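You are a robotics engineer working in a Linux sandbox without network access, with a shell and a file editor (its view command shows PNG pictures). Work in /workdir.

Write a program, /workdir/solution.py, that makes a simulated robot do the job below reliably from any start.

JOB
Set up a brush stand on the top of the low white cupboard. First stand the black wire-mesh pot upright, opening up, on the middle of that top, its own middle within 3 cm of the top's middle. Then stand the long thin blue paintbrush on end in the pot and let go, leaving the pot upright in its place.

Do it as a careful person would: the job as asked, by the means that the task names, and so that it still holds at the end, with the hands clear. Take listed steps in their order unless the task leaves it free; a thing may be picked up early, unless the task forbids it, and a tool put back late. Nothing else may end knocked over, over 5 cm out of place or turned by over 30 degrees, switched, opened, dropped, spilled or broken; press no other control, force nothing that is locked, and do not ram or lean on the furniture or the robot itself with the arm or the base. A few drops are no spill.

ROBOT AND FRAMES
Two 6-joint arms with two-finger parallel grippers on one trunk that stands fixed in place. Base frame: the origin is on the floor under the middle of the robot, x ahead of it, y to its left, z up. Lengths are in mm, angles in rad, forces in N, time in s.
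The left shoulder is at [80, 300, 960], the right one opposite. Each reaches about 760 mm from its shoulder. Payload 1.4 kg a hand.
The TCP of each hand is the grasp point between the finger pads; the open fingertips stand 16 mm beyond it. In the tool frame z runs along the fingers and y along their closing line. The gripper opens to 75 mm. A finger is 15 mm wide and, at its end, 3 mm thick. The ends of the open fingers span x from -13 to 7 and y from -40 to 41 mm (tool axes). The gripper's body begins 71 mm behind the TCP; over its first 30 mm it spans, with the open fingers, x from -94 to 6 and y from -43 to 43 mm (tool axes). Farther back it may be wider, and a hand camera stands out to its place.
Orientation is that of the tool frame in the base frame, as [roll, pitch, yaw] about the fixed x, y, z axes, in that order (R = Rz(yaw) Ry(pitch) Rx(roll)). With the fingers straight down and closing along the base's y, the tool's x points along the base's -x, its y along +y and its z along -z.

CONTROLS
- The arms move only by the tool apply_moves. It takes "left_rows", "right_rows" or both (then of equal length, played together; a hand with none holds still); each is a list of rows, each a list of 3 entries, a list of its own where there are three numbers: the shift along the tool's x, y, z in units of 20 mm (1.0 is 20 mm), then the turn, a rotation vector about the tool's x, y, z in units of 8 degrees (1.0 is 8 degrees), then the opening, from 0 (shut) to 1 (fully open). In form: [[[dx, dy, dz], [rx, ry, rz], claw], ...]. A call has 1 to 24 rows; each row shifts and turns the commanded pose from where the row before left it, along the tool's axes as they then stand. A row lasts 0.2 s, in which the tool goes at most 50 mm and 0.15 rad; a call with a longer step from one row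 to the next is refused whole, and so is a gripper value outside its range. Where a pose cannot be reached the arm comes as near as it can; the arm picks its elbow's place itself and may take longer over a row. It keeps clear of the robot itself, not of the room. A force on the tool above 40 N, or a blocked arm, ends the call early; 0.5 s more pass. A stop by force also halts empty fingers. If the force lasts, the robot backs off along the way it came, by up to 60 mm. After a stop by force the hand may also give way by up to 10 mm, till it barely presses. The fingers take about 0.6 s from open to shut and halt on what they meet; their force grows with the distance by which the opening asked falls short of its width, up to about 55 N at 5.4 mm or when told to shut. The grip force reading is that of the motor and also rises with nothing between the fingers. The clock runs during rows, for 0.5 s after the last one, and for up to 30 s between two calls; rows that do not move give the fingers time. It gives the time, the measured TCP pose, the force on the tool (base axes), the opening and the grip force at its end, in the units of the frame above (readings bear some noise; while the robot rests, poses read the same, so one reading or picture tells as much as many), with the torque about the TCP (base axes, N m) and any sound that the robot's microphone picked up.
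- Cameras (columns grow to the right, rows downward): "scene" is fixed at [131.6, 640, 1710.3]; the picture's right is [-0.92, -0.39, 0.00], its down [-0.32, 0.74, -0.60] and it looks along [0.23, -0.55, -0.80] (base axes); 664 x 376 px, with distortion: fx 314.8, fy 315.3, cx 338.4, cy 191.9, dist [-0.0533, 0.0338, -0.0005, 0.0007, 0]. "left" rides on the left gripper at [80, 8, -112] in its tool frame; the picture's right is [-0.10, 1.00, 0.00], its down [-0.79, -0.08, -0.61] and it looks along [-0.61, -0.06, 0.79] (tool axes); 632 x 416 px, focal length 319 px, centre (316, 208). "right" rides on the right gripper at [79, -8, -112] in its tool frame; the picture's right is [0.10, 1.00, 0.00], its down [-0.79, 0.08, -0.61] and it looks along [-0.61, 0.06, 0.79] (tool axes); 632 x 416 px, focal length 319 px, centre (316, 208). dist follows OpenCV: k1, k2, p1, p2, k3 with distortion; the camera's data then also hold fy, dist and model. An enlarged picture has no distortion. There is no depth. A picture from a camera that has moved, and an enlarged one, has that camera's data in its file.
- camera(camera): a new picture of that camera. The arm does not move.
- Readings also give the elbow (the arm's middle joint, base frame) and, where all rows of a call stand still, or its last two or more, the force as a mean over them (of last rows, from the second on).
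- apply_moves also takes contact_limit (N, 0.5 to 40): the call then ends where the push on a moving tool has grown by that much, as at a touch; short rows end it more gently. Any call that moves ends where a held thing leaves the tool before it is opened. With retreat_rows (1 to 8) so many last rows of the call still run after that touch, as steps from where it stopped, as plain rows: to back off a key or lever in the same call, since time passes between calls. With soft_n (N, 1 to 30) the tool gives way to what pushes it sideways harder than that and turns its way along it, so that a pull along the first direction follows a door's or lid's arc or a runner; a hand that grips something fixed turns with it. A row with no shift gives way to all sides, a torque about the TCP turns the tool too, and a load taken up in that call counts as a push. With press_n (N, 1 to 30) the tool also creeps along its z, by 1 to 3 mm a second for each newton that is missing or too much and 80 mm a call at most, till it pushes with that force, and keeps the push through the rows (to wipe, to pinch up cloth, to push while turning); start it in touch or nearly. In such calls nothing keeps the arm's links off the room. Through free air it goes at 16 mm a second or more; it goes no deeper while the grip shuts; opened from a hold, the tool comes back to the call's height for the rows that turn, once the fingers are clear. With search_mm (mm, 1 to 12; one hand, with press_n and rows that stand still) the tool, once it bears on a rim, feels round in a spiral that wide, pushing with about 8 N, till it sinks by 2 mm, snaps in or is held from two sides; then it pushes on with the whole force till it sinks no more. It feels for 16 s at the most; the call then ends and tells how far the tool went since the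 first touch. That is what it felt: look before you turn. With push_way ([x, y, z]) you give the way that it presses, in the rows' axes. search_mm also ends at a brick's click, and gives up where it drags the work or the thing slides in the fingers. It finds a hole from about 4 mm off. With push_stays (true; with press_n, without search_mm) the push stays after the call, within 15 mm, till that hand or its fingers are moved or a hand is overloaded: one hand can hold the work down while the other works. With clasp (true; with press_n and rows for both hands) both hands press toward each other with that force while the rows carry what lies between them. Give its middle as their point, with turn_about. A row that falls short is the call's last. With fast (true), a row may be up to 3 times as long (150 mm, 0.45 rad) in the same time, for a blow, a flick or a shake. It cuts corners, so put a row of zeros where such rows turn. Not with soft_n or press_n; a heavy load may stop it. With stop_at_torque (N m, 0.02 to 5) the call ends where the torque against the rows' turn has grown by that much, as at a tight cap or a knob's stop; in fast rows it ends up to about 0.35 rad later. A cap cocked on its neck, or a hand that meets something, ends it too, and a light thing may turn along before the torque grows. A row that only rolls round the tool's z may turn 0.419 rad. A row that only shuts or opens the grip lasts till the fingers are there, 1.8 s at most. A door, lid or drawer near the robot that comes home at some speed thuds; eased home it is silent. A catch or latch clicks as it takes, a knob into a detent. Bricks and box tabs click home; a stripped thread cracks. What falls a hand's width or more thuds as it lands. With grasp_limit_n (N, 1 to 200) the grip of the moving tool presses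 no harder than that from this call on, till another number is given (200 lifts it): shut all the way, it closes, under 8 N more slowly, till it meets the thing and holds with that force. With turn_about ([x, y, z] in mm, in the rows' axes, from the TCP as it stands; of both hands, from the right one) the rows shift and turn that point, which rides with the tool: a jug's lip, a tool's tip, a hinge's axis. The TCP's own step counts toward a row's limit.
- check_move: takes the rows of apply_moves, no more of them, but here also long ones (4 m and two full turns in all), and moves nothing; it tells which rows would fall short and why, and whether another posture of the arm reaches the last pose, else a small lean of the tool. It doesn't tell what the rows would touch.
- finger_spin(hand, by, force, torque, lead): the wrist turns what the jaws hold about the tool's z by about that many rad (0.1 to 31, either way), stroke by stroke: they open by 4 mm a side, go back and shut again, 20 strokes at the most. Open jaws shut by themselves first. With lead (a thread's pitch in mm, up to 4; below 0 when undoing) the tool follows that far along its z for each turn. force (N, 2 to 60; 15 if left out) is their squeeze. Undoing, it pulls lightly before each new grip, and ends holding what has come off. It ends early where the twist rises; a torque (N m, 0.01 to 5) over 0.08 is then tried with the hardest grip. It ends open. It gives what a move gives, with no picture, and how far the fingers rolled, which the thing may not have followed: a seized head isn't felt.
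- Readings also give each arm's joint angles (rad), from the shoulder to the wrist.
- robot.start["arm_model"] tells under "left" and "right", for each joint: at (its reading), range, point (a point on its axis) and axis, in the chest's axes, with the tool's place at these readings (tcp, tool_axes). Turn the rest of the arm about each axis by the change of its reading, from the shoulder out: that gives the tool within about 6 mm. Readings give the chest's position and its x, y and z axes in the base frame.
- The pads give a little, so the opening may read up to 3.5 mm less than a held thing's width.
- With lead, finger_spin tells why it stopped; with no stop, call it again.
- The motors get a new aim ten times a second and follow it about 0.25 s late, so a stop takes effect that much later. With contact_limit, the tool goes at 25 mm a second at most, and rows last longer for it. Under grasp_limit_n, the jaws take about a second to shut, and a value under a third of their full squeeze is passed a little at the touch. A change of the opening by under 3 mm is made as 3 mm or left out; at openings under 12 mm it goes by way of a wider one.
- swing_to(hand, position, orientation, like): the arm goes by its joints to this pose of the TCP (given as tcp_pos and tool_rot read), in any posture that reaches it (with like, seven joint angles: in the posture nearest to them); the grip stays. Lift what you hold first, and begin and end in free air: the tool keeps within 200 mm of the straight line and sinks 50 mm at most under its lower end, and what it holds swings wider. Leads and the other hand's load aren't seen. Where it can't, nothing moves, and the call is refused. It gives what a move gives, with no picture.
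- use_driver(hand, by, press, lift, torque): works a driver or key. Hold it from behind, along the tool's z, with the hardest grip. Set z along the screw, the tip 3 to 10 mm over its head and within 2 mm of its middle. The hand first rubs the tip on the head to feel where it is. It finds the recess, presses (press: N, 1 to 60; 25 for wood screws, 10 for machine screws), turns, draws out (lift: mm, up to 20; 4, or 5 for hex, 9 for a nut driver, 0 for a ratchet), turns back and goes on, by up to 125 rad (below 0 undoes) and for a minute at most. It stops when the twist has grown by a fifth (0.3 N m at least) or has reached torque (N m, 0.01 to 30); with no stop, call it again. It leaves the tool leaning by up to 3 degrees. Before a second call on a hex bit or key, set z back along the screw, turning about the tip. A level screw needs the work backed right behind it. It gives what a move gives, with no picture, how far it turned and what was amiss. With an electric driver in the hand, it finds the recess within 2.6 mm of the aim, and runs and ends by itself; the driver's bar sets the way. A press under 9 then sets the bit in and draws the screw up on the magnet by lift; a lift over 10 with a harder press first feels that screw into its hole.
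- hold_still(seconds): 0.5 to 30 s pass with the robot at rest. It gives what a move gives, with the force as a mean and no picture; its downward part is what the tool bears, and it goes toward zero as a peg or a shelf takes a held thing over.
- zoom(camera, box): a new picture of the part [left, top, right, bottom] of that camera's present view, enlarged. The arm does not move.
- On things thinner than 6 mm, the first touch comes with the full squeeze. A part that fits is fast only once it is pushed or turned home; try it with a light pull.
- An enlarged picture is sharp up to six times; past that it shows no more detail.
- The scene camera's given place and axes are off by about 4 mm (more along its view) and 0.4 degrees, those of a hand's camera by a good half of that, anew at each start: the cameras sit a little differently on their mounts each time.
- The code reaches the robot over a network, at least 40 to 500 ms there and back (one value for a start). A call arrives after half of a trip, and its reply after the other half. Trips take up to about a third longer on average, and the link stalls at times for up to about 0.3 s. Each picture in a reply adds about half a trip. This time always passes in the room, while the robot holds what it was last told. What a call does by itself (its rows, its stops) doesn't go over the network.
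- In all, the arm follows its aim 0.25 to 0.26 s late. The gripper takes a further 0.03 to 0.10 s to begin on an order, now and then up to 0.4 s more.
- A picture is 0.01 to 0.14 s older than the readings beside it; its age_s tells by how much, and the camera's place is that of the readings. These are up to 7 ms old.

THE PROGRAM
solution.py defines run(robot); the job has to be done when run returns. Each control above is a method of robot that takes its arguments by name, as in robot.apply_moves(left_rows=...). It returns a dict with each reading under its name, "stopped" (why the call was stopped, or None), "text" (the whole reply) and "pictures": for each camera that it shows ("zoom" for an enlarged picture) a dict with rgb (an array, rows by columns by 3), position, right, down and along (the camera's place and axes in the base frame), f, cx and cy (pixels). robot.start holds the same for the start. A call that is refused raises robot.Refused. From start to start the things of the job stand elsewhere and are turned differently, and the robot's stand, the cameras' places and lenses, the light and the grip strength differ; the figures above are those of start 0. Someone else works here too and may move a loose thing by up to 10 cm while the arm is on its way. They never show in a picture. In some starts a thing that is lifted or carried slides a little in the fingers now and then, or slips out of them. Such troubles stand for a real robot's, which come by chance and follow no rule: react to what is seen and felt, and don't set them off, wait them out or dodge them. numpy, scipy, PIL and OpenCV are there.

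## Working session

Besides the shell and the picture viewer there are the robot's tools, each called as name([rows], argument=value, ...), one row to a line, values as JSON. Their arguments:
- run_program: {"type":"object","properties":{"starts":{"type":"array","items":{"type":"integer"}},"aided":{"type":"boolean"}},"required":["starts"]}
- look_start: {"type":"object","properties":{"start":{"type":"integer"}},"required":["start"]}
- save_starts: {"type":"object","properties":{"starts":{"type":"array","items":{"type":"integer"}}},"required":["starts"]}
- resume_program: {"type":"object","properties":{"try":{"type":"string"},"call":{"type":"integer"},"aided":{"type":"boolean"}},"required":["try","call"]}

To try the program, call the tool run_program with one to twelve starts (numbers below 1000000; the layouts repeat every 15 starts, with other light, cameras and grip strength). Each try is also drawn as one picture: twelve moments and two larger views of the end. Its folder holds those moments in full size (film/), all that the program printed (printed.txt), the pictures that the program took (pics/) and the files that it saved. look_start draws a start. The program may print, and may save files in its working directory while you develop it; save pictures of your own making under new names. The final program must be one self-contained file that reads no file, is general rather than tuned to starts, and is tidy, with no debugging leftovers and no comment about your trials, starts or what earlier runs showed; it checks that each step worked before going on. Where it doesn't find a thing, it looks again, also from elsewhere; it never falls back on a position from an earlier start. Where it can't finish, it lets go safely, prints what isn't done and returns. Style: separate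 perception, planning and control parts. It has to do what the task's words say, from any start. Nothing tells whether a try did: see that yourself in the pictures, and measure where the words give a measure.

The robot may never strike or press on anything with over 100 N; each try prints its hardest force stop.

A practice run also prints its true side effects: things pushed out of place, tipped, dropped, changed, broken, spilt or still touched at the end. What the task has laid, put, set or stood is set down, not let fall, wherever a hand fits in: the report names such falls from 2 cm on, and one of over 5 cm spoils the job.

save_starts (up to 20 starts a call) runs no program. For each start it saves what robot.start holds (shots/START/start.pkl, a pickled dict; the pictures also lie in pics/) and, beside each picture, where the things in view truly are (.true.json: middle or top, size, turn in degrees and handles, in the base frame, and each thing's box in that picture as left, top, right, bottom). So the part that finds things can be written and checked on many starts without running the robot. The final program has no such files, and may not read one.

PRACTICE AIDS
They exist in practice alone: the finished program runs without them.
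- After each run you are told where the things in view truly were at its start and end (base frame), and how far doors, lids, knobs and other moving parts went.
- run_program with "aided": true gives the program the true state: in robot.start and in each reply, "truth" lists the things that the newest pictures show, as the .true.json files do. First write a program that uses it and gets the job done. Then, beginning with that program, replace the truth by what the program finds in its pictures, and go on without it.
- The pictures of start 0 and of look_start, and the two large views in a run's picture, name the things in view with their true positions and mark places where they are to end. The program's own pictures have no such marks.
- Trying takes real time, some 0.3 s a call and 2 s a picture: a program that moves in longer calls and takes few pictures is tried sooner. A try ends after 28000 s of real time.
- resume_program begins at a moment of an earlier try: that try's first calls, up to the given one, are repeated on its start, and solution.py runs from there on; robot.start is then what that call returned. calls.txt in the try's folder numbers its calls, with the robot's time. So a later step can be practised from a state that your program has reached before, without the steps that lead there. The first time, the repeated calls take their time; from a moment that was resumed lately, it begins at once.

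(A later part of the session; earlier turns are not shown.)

```bash
cd /workdir; cat src/50_control.py src/60_job.py; cat dev/tail.py dev/build.sh dev/brief.sh dev/load.py dev/ed.py
```

```text
# ---------------------------------------------------------------------------------------------
# Control
# ---------------------------------------------------------------------------------------------

FULL_OPENING, GRIP_FORCE = 75.0, 25.0
ROW_SHIFT, ROW_TURN, ROWS_PER_CALL = 20.0, deg(8), 24
# How far each joint's aim has to lead it before friction lets it follow.
JOINT_SLACK = deg([0.18, 0.65, 0.5, 0.4, 0.25, 0.28])


class Setback(Exception):
    """A step did not work; the job takes stock and tries again."""


class Arm:
    """Moves one arm from where its readings say it is, and works its gripper and camera."""

    def __init__(self, robot, side):
        self.robot, self.side, self.reading = robot, side, robot.start
        self.model = Kinematics(robot.start, side)
        self.opening = FULL_OPENING
        self.lead = np.zeros_like(JOINT_SLACK)

    @property
    def pose(self):
        return Pose(np.array(self.reading[f"{self.side}_tcp_pos"], float),
                    Rotation.from_euler("xyz", self.reading[f"{self.side}_tool_rot"]).as_matrix())

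    @property
    def joints(self):
        return self.model.solve(self.pose, np.array(self.reading[f"{self.side}_joint angles"])[self.model.moving])[0]

    @property
    def height(self):
        return self.pose.position[2]

    @property
    def holds(self):
        return self.opening == 0 and self.reading[f"{self.side}_width"] > 1.0

    def look(self):
        return View(self.robot.camera(camera=self.side)["pictures"][self.side])

    def follow(self, path, pressing=False, **options):
        """Go along these joint angles, taking up each joint's slack wherever it turns back.

        What a pressing move falls short by is remembered, and the next move takes that push off.
        """
        aims = [path[0] + self.lead]
        for before, joints in zip(path, path[1:]):
            self.lead = np.clip(self.lead + 6 * (joints - before), -JOINT_SLACK, JOINT_SLACK)
            aims.append(joints + self.lead)
        poses = [self.model.forward(aims[0])[0]]
        for aim in aims[1:]:
            poses += poses_between(poses[-1], self.model.forward(aim)[0], 42.0)[1:]
        rows = [[(a.axes.T @ (b.position - a.position) / ROW_SHIFT).tolist(),
                 (turn_between(a.axes, b.axes) / ROW_TURN).tolist(), self.opening / FULL_OPENING]
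                for a, b in zip(poses, poses[1:])]
        self.lead = np.zeros_like(JOINT_SLACK)
        for first in range(0, len(rows), ROWS_PER_CALL):
            try:
                self.reading = self.robot.apply_moves(
                    **{f"{self.side}_rows": rows[first:first + ROWS_PER_CALL]}, **options)
            except self.robot.Refused as refusal:
                raise Setback(f"a move was refused: {refusal}") from refusal
            dev_move(self, [self.model.forward(path[-1])[0]], aims[-1], first + ROWS_PER_CALL >= len(rows))  # DEV
            if self.reading["stopped"]:
                raise Setback(f"the {self.side} arm was stopped: {self.reading['stopped']}")
        self.lead = aims[-1] - self.joints
        if not pressing:
            self.lead = np.clip(self.lead, -JOINT_SLACK, JOINT_SLACK)

    def straight(self, pose, step, pressing=False):
        self.follow(line_path(self.model, self.joints, pose, step), pressing)

    def miss(self, pose):
        return float(np.linalg.norm(self.pose.position - pose.position))

    def is_at(self, pose):
        return self.miss(pose) < 15.0 and np.linalg.norm(turn_between(self.pose.axes, pose.axes)) < deg(6)

    def settle(self, pose, within):
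        """Make up for what the soft joints fell short by."""
        for _ in range(3):
            if self.miss(pose) <= within:
                return
            self.straight(pose, 15.0)
        if self.miss(pose) > within + 12.0:
            raise Setback(f"the {self.side} hand did not get to its place")

    def go(self, pose, step=25.0, within=15.0):
        self.straight(pose, step)
        self.settle(pose, within)

    def swing(self, pose, within=15.0):
        if not self.is_at(pose):
            self.follow(joint_path(self.model, self.joints, pose))
        self.settle(pose, within)

    def lift(self, distance):
        self.go(self.pose.shifted(UP * distance), 10.0, 6.0)

    def rise(self):
        """Up to the height for travel."""
        if self.height < TRAVEL_Z - 12.0:
            self.go(raised_pose(self.model, self.pose), 20.0, 10.0)

    def travel(self, pose, within=15.0):
        """Up, across and down, so as to pass over what stands on the top."""
        self.rise()
        if pose.position[2] < TRAVEL_Z - 12.0:
            self.swing(raised_pose(self.model, pose))
            self.go(pose, 20.0, within)
        else:
            self.swing(pose, within)

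    def touch_down(self, pose, late=10.0):
        """Down to the pose, and so much farther at most, till the hand stops following."""
        if self.height > pose.position[2] + 10.0:
            self.straight(pose.shifted(UP * 7.0), 8.0)
        stalls = 0
        while self.height > pose.position[2] - late and stalls < (1 if self.height < pose.position[2] + 4.0 else 2):
            before = self.pose
            drift = (pose.position - before.position) * FLAT / 2
            self.straight(before.shifted(drift - 6.0 * (1 + stalls) * UP), 15.0, pressing=True)
            stalls = stalls + 1 if before.position[2] - self.height < 1.5 else 0
        self.follow([self.joints] * 2)

    def grip(self, opening):
        self.opening = opening
        self.follow([self.joints] * 2, grasp_limit_n=GRIP_FORCE)


class SceneCamera:
    def __init__(self, robot):
        self.robot = robot
        self.first = View(robot.start["pictures"]["scene"])

    def look(self):
        return View(self.robot.camera(camera="scene")["pictures"]["scene"])

    def zoom(self, points):
        """An enlarged view of the part of the picture that holds these points."""
        pixels = self.first.project(points)
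        low = np.clip(pixels.min(axis=0) - 12, 0, self.first.size - 60)
        high = np.clip(pixels.max(axis=0) + 12, low + 60, self.first.size)
        box = [int(edge) for edge in (*low, *high)]
        return View(self.robot.zoom(camera="scene", box=box)["pictures"]["zoom"])


# ---------------------------------------------------------------------------------------------
# The job
# ---------------------------------------------------------------------------------------------

ROUNDS = 12
AIM_TOLERANCE, END_TOLERANCE = 13.0, 22.0
ASIDE = deg(70)


class Job:
    """The right arm does the work; the left one lends its camera and otherwise keeps aside."""

    def __init__(self, robot):
        self.right, self.left = Arm(robot, "right"), Arm(robot, "left")
        self.scene = SceneCamera(robot)
        self.top = self.clutter = None
        self.pot = None                      # as the right hand's camera last saw it
        self.camera_offset = np.zeros(3)     # from where the scene camera puts the pot to there
        self.pot_placed = self.brush_stands = False
        self.placings = 0

    def advance(self):
        """Take stock, and do the next thing that is not done. True when all is done."""
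        view = self.locate_pot()
        self.brush_stands = self.check_brush(view)
        shift = self.measure_pot_shift()
        lenient = self.pot_placed or self.brush_stands or self.placings >= 3
        self.pot_placed = np.linalg.norm(shift) < (END_TOLERANCE if lenient else AIM_TOLERANCE)
        print(f"The pot is {np.linalg.norm(shift):.0f} mm from the middle of the top.")
        if not self.pot_placed:
            if self.brush_stands or not self.clear_middle():
                self.move_pot(shift)
        elif not self.brush_stands:
            self.stand_brush()
        return self.pot_placed and self.brush_stands

    # The left arm.

    def fold_left(self, azimuth):
        arm, model = self.left, self.left.model
        if arm.is_at(folded_pose(model, azimuth)):
            return
        present = model.azimuth(arm.pose.position)
        if arm.height < TRAVEL_Z:
            arm.go(model.polar(present, 180.0, TRAVEL_Z, deg(10)))
        arm.swing(folded_pose(model, present))
        arm.swing(folded_pose(model, azimuth))

    def ready_left(self):
        self.fold_left(self.left.model.azimuth(watch_pose(self.left.model, self.pot.foot).position))

    def watch_pot(self):
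        """The left hand's view of the pot and what is over it, and the pot as it sees it."""
        pose = watch_pose(self.left.model, self.pot.foot)
        if not self.left.is_at(pose):
            self.ready_left()
            self.left.swing(pose)
        view = self.left.look()
        return view, find_pot_by_hand(view, self.pot.foot * FLAT + UP * TOP_Z, 50.0)

    # Finding things.

    def clear_view(self):
        self.right.travel(rest_pose(self.right.model))
        self.fold_left(ASIDE)

    def survey(self):
        """The scene camera's view with the arms out of the way; the first one gives the top."""
        self.clear_view()
        view = self.scene.look()
        if self.top is None:
            self.top = find_top(view) or find_top(self.scene.first)
            if self.top is None:
                raise Setback("the cupboard's top is not to be seen")
            self.clutter = find_clutter(view, self.top)
            print("   top", self.top.middle.round(1), np.degrees(self.top.yaw).round(1), len(self.clutter))  # DEV
        return view

    def search_places(self):
        """Places from which the right hand's camera covers its side of the top."""
        side = np.sign((self.right.model.base - self.top.middle) @ heading(self.top.yaw + np.pi / 2))
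        return [self.top.point(back, side * along) for along in (0.0, 160.0, 310.0) for back in (40.0, -100.0)]

    def likely_pot_places(self):
        if self.pot is not None:
            yield self.pot.foot
        hint = find_pot_in_scene(self.survey(), self.top.grid(4.0), 0.6)
        if hint is not None:
            yield hint.foot
        yield from self.search_places()

    def look_at(self, place):
        pose = look_pose(self.right.model, place)
        if pose is None:
            return None
        self.right.opening = FULL_OPENING
        self.right.travel(pose)
        return self.right.look()

    def locate_pot(self):
        """Find the pot with the right hand's camera; gives the view in which it was found."""
        for place in self.likely_pot_places():
            for _ in range(3):
                view = self.look_at(place)
                pot = view and find_pot_by_hand(view, place * FLAT + UP * TOP_Z, 130.0)
                if pot is None:
                    break
                if flat_distance(pot.foot, place) < 45.0:
                    self.pot = pot
                    return view
                place = pot.foot
        self.pot_placed = self.brush_stands = False
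        raise Setback("no upright pot is to be seen")

    def measure_pot_shift(self):
        """From the pot to the top's middle, both seen by the scene camera wherever it can."""
        self.fold_left(ASIDE)
        feet = places_round(self.pot.foot * FLAT + UP * TOP_Z, 40.0, [0.0], 4.0)
        view = self.scene.zoom(places_round(self.pot.middle, 80.0, [-50.0, 50.0], 40.0))
        seen = find_pot_in_scene(view, feet, 0.7)
        if seen is not None:
            self.camera_offset = (self.pot.foot - seen.foot) * FLAT
        return (self.top.middle + self.camera_offset - self.pot.foot) * FLAT

    def brush_in_scene(self):
        view = self.scene.zoom(self.top.grid(40.0))
        return self.on_top(find_brush(view, self.top.middle + UP * BRUSH_RADIUS, UP, TOP_LENGTH * 0.6))

    def brush_by_hand(self, view, place):
        return self.on_top(find_brush(view, place * FLAT + UP * (TOP_Z + BRUSH_RADIUS), UP, 260.0))

    def on_top(self, brush):
        return brush if brush is not None and self.top.margin(brush.middle) > -2 * DOOR_THICKNESS else None

    def locate_brush(self):
        self.clear_view()
        brush = self.brush_in_scene()
        for place in self.search_places():
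            if brush is None and (view := self.look_at(place)) is not None:
                brush = self.brush_by_hand(view, place)
        if brush is None:
            raise Setback("the brush is not to be seen on the top")
        return brush

    def check_brush(self, view):
        """Whether the brush stands in the pot, judged by both hands' cameras."""
        sighting = brush_sighting(view, self.pot)
        if sighting is None or flat_distance(self.pot.foot, self.top.middle) > 130.0:
            return False
        side_view, pot = self.watch_pot()
        return brush_is_inside(sighting, brush_sighting(side_view, pot or self.pot))

    # The pot.

    def clear_middle(self):
        """Lay the brush elsewhere if it lies where the pot is to stand; tells whether it did."""
        brush = self.brush_in_scene()
        if brush is None or brush.distance(self.top.middle) > POT_RADIUS + 18.0:
            return False
        held, _ = self.pick_brush(brush, for_pot=False)
        self.lay_brush(held)
        return True

    def move_pot(self, shift):
        arm, model = self.right, self.right.model
        tilt = plan_pinch_tilt(model, self.pot, shift)
        if tilt is None:
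            raise Setback("the pot or the top's middle is out of reach")
        pot = self.line_up_on_pot(tilt)
        arm.go(pinch_pose(model, pot, tilt), 10.0, 2.5)
        setting = pinch_pose(model, Pot(pot.foot + shift, pot.axis), tilt)
        try:
            arm.grip(0.0)
            if not arm.holds:
                raise Setback("the fingers missed the pot's rim")
            setting.position[2] = arm.height
            arm.lift(POT_LIFT)
            arm.go(setting.shifted(UP * POT_LIFT), 20.0, 4.0)
            if not arm.holds:
                raise Setback("the pot slipped out of the fingers")
            self.pot = Pot(pot.foot + shift, UP)
            self.placings += 1
        finally:
            self.set_pot_down(setting.position[2])

    def line_up_on_pot(self, tilt):
        """Bring the open fingers over the rim; gives the pot as it is seen from there."""
        arm, pot = self.right, self.pot
        arm.opening = 44.0
        for _ in range(4):
            arm.go(pinch_pose(arm.model, pot, tilt).shifted(POT_HOVER * pot.axis), 20.0, 4.0)
            pot = find_pot_by_hand(arm.look(), pot.foot, 45.0)
            if pot is None or flat_distance(pot.mouth, self.pot.mouth) > 25.0:
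                raise Setback("the pot is no longer where it was")
            if arm.miss(pinch_pose(arm.model, pot, tilt).shifted(POT_HOVER * pot.axis)) < 10.0:
                return pot
        raise Setback("the hand does not line up with the pot")

    def set_pot_down(self, height):
        """Stand the pot where the hand is, if it still has it; then let go and rise off the rim."""
        arm = self.right
        try:
            if arm.holds:
                arm.touch_down(arm.pose.shifted(UP * (height - arm.height)))
        finally:
            arm.grip(36.0)
            arm.lift(POT_HOVER)

    # The brush.

    def stand_brush(self):
        for _ in range(3):
            held, direct = self.pick_brush(self.locate_brush(), for_pot=True)
            try:
                if direct:
                    self.insert_brush(held)
                    return
            finally:
                self.lay_brush(held)
        raise Setback("the brush does not come to lie so that it can be stood in the pot")

    def plan_grasp(self, brush, for_pot):
        direct = plan_direct_grasp(self.right.model, brush, self.pot) if for_pot else None
        grasp = direct or plan_any_grasp(self.right.model, brush, self.pot, self.top)
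        if grasp is None:
            raise Setback("the brush lies out of the hand's reach")
        print("   grasp", grasp, direct is not None)  # DEV
        return grasp, direct is not None

    def pick_brush(self, brush, for_pot):
        """Gives the brush in the tool frame, and whether it can go into the pot from this grasp."""
        arm = self.right
        arm.opening, grasp = 32.0, None
        for _ in range(6):
            if grasp is None:
                grasp, direct = self.plan_grasp(brush, for_pot)
                arm.travel(grasp.pose(arm.model, brush).shifted(UP * BRUSH_HOVER), 4.0)
            else:
                arm.go(grasp.pose(arm.model, brush).shifted(UP * BRUSH_HOVER), 15.0, 3.0)
            expected, brush = brush, self.brush_by_hand(arm.look(), brush.middle)
            if brush is None:
                raise Setback("the brush is no longer where it was")
            if flat_distance(brush.middle, expected.middle) > 35.0 or brush.axis @ expected.axis < np.cos(deg(12)):
                grasp = None
            elif flat_distance(grasp.pose(arm.model, brush).position, arm.pose.position) < 8.0:
                return self.close_on_brush(brush, grasp.pose(arm.model, brush)), direct
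        raise Setback("the hand does not line up with the brush")

    def close_on_brush(self, brush, pose):
        arm = self.right
        arm.touch_down(pose)
        if abs(pose.axes[2, 1]) > np.sin(deg(7)):
            arm.grip(16.0)
            arm.touch_down(pose)
        arm.grip(0.0)
        if not arm.holds:
            arm.grip(32.0)
            raise Setback("the fingers missed the brush")
        return pose.holding(brush)

    def lay_brush(self, held):
        """Lay the brush on the top, if the hand still has it."""
        arm = self.right
        try:
            if arm.holds:
                pose = plan_laying(arm.model, held, arm.pose.carrying(held).middle, self.pot, self.top, self.clutter)
                if pose is None:
                    raise Setback("there is no free place for the brush")
                self.fold_left(ASIDE)
                self.carry_brush(pose.shifted(UP * BRUSH_HOVER))
                arm.touch_down(pose)
                arm.grip(28.0)
                arm.lift(BRUSH_HOVER)
        finally:
            if not arm.holds:
                arm.opening = max(arm.opening, 28.0)

    def carry_brush(self, pose):
        if self.right.height < TOP_Z + BRUSH_HOVER:
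            self.right.lift(BRUSH_HOVER)
        self.right.travel(pose, 5.0)

    def insertion(self, held):
        plan = plan_insertion(self.right.model, held, self.pot)
        if plan is None:
            raise Setback("the brush cannot go into the pot as it is held")
        return plan

    def measure_held(self, held):
        """The brush in the tool frame, from where the left hand's camera sees it against the pot.

        Also gives the pot as that camera sees it.
        """
        view, pot = self.watch_pot()
        if pot is None or flat_distance(pot.mouth, self.pot.mouth) > 40.0:
            raise Setback("the pot is no longer where it was")
        pose = self.right.pose
        expected = pose.carrying(held).middle + pot.mouth - self.pot.mouth
        brush = find_brush(view, expected, pose.axes[:, 1], 160.0, 12.0)
        if brush is None or brush.axis[2] < 0 or not self.right.holds:
            raise Setback("the brush is not to be seen in the hand")
        level = turn(np.cross(pot.axis, UP))
        held = pose.holding(Brush(self.pot.mouth + level @ (brush.end - pot.mouth), level @ brush.axis))
        print("   held", held.end.round(1), held.axis.round(2))  # DEV
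        return held, pot

    def insert_brush(self, held):
        arm, plan = self.right, self.insertion(held)
        self.ready_left()
        self.carry_brush(plan.before)
        try:
            for _ in range(3):
                arm.go(plan.over, 20.0, 4.0)
                held, watched_pot = self.measure_held(held)
                plan = self.insertion(held)
                if flat_distance(arm.pose.carrying(held).end, self.pot.mouth) < 12.0:
                    break
            else:
                raise Setback("the brush does not line up with the pot")
            arm.go(plan.inside, 10.0, 6.0)
            arm.touch_down(plan.standing, 3.0)
            if brush_sighting(self.left.look(), watched_pot) is None:
                raise Setback("the brush did not go into the pot")
        except Setback:
            if arm.holds:
                arm.go(plan.over, 10.0)
            arm.go(plan.before)
            raise
        arm.grip(40.0)
        arm.go(arm.pose.shifted(45.0 * UP - 70.0 * arm.model.outward(self.pot.foot)), 15.0)

    def finish(self):
        """Let go of anything still held, as low as the hand gets, and take both hands away."""
        arm = self.right
        if arm.holds:
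            arm.touch_down(arm.pose.shifted(UP * (TOP_Z + FINGERTIP - arm.height)))
            arm.grip(36.0)
        self.clear_view()


def run(robot):
    job = Job(robot)
    for _ in range(ROUNDS):
        try:
            if job.advance():
                break
        except Setback as setback:
            print(f"Setback: {setback}.")
    try:
        job.finish()
    except Setback as setback:
        print(f"The hands are not clear: {setback}.")
    if not job.pot_placed:
        print("Not done: the pot does not stand on the middle of the top.")
    if not job.brush_stands:
        print("Not done: the brush does not stand in the pot.")
    if job.pot_placed and job.brush_stands:
        print("Done: the pot stands on the middle of the top with the brush in it.")


def dev_move(arm, path, aim, last):
    import inspect
    r = arm.reading
    names = [f.function for f in inspect.stack()[2:7] if f.function not in ('straight', "run", "<module>", "advance")]
    known = ('time_s','tcp_pos','tool_rot','ft_force','torque','width','finger_force','joint angles','elbow','chest position','chest axes','stops so far')
    extra = [l for l in r['text'].split('\n') if l.split(':')[0].replace('left_','').replace('right_','') not in known and 'joints allow' not in l and 'mean force' not in l]
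    print(f"{r['time_s']:6.1f}", arm.side[0], "<".join(names), "to", path[-1].position.round().astype(int).tolist(), "err", (arm.pose.position - path[-1].position).round().astype(int).tolist(),
          "Fz", round(r[arm.side + '_ft_force'][2]), "w", r[arm.side + '_width'], "lag", np.degrees(aim - arm.joints).round(1).tolist() if last else "", extra or "")


_run = run


def run(robot):
    """Keeps the reply of run_program short: the details go to a file."""
    import contextlib, io, traceback
    text = io.StringIO()
    try:
        with contextlib.redirect_stdout(text):
            _run(robot)
    finally:
        open("detail.txt", "w").write(text.getvalue())
        for line in text.getvalue().split("\n"):
            if line[:1].isalpha() or "['" in line or '["' in line:
                print(line[-230:])
#!/bin/bash
# dev build keeps the DEV lines; "final" drops them
cd /workdir
if [ "$1" = final ]; then cat src/*.py | grep -v '# DEV$' > solution.py; else cat src/*.py dev/tail.py > solution.py; fi
python -c "import ast,sys; ast.parse(open('/workdir/solution.py').read())" && wc -l solution.py
#!/bin/bash
# non-move lines of the given runs
for r in "$@"; do echo "== $r $(tail -1 /workdir/runs/$r/calls.txt)"; grep -v "^ *[0-9.]* [lr] .* lag \(\[[^]]*\]\)\? *$" /workdir/runs/$r/detail.txt | cut -c1-${W:-170}; done
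import glob,pickle,json,sys,time
sys.path.insert(0,'/workdir/dev')
from mont import mont
for _f in sorted(glob.glob('/workdir/src/*.py')): exec(compile(open(_f).read(),_f,'exec'))
np.set_printoptions(precision=1,suppress=True,linewidth=200,sign=' ')
def truth(s):
    seen={}
    for c in ['scene','left','right']:
        for t in json.load(open(f'/workdir/shots/{s}/pics/000_{c}.true.json'))['things']: seen.setdefault(t['name'],t)
    return seen
def goal(T):
    st=T['stapler']['centre']; return np.array([round((st[0]-115)/5)*5,round((st[1]+290)/5)*5,800.])
def pose(r,h): return np.array(r[h+'_tcp_pos']),Rotation.from_euler('xyz',r[h+'_tool_rot']).as_matrix()
def drawpot(im,v,p):
    for q in v.project(pot_outline(p.foot[None],p.axis,v.position,40)[0][0]): cv2.circle(im,(int(q[0]*16),int(q[1]*16)),12,(0,255,0),-1,cv2.LINE_AA,4)
def bgr(v): return v.rgb[...,::-1].astype(np.uint8).copy()
def sub(p,a,b,n=1):
    s=open(p).read(); assert s.count(a)>=1,(p,a); open(p,'w').write(s.replace(a,b) if n==0 else s.replace(a,b,n))
def between(p,a,b,new):
    s=open(p).read(); i=s.index(a); j=s.index(b,i) if b else len(s); open(p,'w').write(s[:i]+new+s[j:])
```

```bash
cd /workdir; ls runs; dev/brief.sh 009_start6 | head -80
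```

```text
002_start13
003_start13
004_start9
005_start0
005_start2
005_start6
005_start7
005_start8
006_start0
006_start2
006_start6
007_start2
008_start2
009_start0
009_start2
009_start6
009_start8
== 009_start6 113 202.4 s apply_moves
   top [460. 100. 800.] 0.0 207
   pot [ 456.3 -244.3  800.1] [ 0. -0.] [1.0, 1.0, 0.35]
   pot [ 466.1 -224.7  814.7] [-2.6 -2.9] [0.97, 0.98, 1.0]
   pot [ 454.1 -239.2  800.4] [ 0.  -0.2] [0.72, 0.72, 0.73]
The pot is 339 mm from the middle of the top.
   brush [ 284.  -129.4  804.5] [ 0.22 -0.98  0.  ] 0.966 [158  20] depth 0.0
   pot [ 490.  -224.8  802.4] [-5.1 -4.2] [0.83, 0.68, 0.79]
   pot [ 504.9 -222.4  797.1] [-7.8 -3.5] [0.83, 0.73, 0.75]
Setback: the pot is no longer where it was.
   pot [ 464.4 -224.   813.4] [-2.7 -2.9] [0.99, 0.63, 0.51]
   pot [ 454.1 -239.2  800.4] [-0.  -0.2] [0.71, 0.72, 0.76]
The pot is 339 mm from the middle of the top.
   brush [ 284.  -129.3  804.5] [ 0.22 -0.98  0.  ] 0.966 [159  21] depth 0.0
   pot [ 490.2 -225.2  802.2] [-5.8 -3.8] [0.76, 0.82, 0.74]
   pot [ 470.5 -229.   808.5] [ 2.4 -2.6] [0.7, 0.67, 0.42]
Setback: the pot is no longer where it was.
   pot [ 464.5 -224.1  813.7] [-2.5 -2.9] [0.99, 0.98, 0.52]
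   pot [ 454.2 -239.2  800.4] [-0.  -0.2] [0.72, 0.78, 0.24]
The pot is 339 mm from the middle of the top.
   brush [ 284.  -129.   804.5] [ 0.22 -0.98  0.  ] 0.967 [158  20] depth 0.0
   pot [ 490.5 -225.3  802.3] [-5.8 -3.8] [0.82, 0.81, 0.79]
   pot [ 498.  -211.   800.7] [2.7 3.2] [0.8, 0.8, 0.72]
Setback: the pot is no longer where it was.
   pot [ 464.5 -223.9  813.6] [-2.6 -3. ] [1.0, 0.99, 0.64]
   pot [ 454.1 -239.1  800.4] [-0.  -0.2] [0.72, 0.76, 0.76]
The pot is 339 mm from the middle of the top.
   brush [ 284.  -129.1  804.5] [ 0.22 -0.98  0.  ] 0.967 [158  20] depth 0.0
   pot [ 510.3 -221.5  795.9] [-8.5 -4.6] [0.72, 0.68, 0.78]
Setback: the pot is no longer where it was.
   pot [ 464.5 -223.9  813.3] [-2.4 -3. ] [1.0, 0.99, 0.59]
   pot [ 454.1 -239.3  800.4] [-0.  -0.2] [0.72, 0.72, 0.76]
The pot is 339 mm from the middle of the top.
   brush [ 284.  -129.2  804.5] [ 0.22 -0.98  0.  ] 0.968 [158  20] depth 0.0
   pot [ 499.5 -198.2  795.5] [-6.5 -5.4] [0.79, 0.81, 0.74]
Setback: the pot is no longer where it was.
   pot [ 464.5 -224.3  813.2] [-2.5 -2.9] [0.99, 0.99, 0.59]
   pot [ 454.2 -239.2  800.4] [-0.1 -0.2] [0.72, 0.72, 0.76]
The pot is 339 mm from the middle of the top.
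   brush [ 284.  -128.8  804.5] [ 0.22 -0.98  0.  ] 0.967 [157  20] depth 0.0
   pot [ 470.3 -227.1  809.6] [ 1.6 -2.5] [0.68, 0.73, 0.7]
Setback: the pot is no longer where it was.
   pot [ 464.3 -224.1  813.6] [-2.1 -2.9] [0.98, 0.98, 0.7]
   pot [ 454.2 -239.2  800.4] [-0.  -0.2] [0.72, 0.78, 0.78]
The pot is 339 mm from the middle of the top.
   brush [ 283.9 -128.8  804.5] [ 0.22 -0.98  0.  ] 0.966 [158  21] depth 0.0
   pot [ 476.4 -227.5  807.1] [ 0.3 -3.2] [0.79, 0.79, 0.74]
Setback: the pot is no longer where it was.
   pot [ 464.5 -224.2  813.6] [-2.6 -3.1] [0.98, 0.98, 0.7]
   pot [ 454.2 -239.2  800.4] [-0.  -0.2] [0.73, 0.72, 0.76]
The pot is 339 mm from the middle of the top.
   brush [ 283.9 -128.9  804.5] [ 0.22 -0.98  0.  ] 0.966 [158  20] depth 0.0
   pot [ 462.8 -230.8  811.6] [-2.6 -2. ] [0.74, 0.97, 0.69]
   pot [464.9 126.2 818.3] [ 0.1 -3.8] [0.99, 0.99, 0.99]
   pot [467.  103.1 800.3] [-0.2 -0.3] [0.61, 0.33, 0.61]
The pot is 12 mm from the middle of the top.
   brush [ 284.1 -129.5  804.5] [ 0.22 -0.98  0.  ] 0.968 [157  20] depth 0.0
   grasp Grasp(distance=np.float64(140.0), tilt=np.float64(0.0), sense=1) True
   brush [ 293.1 -115.6  804.5] [ 0.19 -0.98 -0.  ] 0.997 [83 27] depth 0.0
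   brush [ 291.2 -113.7  804.5] [ 0.2  -0.98 -0.  ] 0.997 [92 26] depth 0.0
   pot [460.9 115.3 789.2] [-1.   1.5] [0.97, 0.97, 0.97]
   brush [ 486.   138.  1028.1] [0.2  0.21 0.96] 0.961 [127  25] depth -6.1
   held [141.9  -7.1  13.6] [-0.99 -0.03  0.1 ]
   pot [466.1 124.7 815.9] [ 0.6 -3.8] [0.97, 0.97, 0.67]
   pot [461.4 115.1 788.1] [-0.9  1.2] [0.97, 0.97, 0.95]
   inside [[22.0, 19.0], [-29.6, -25.6]]
   pot [467.5 103.  800.1] [-0.2 -0.2] [0.59, 0.65, 0.29]
The pot is 11 mm from the middle of the top.
Done: the pot stands on the middle of the top with the brush in it.
```

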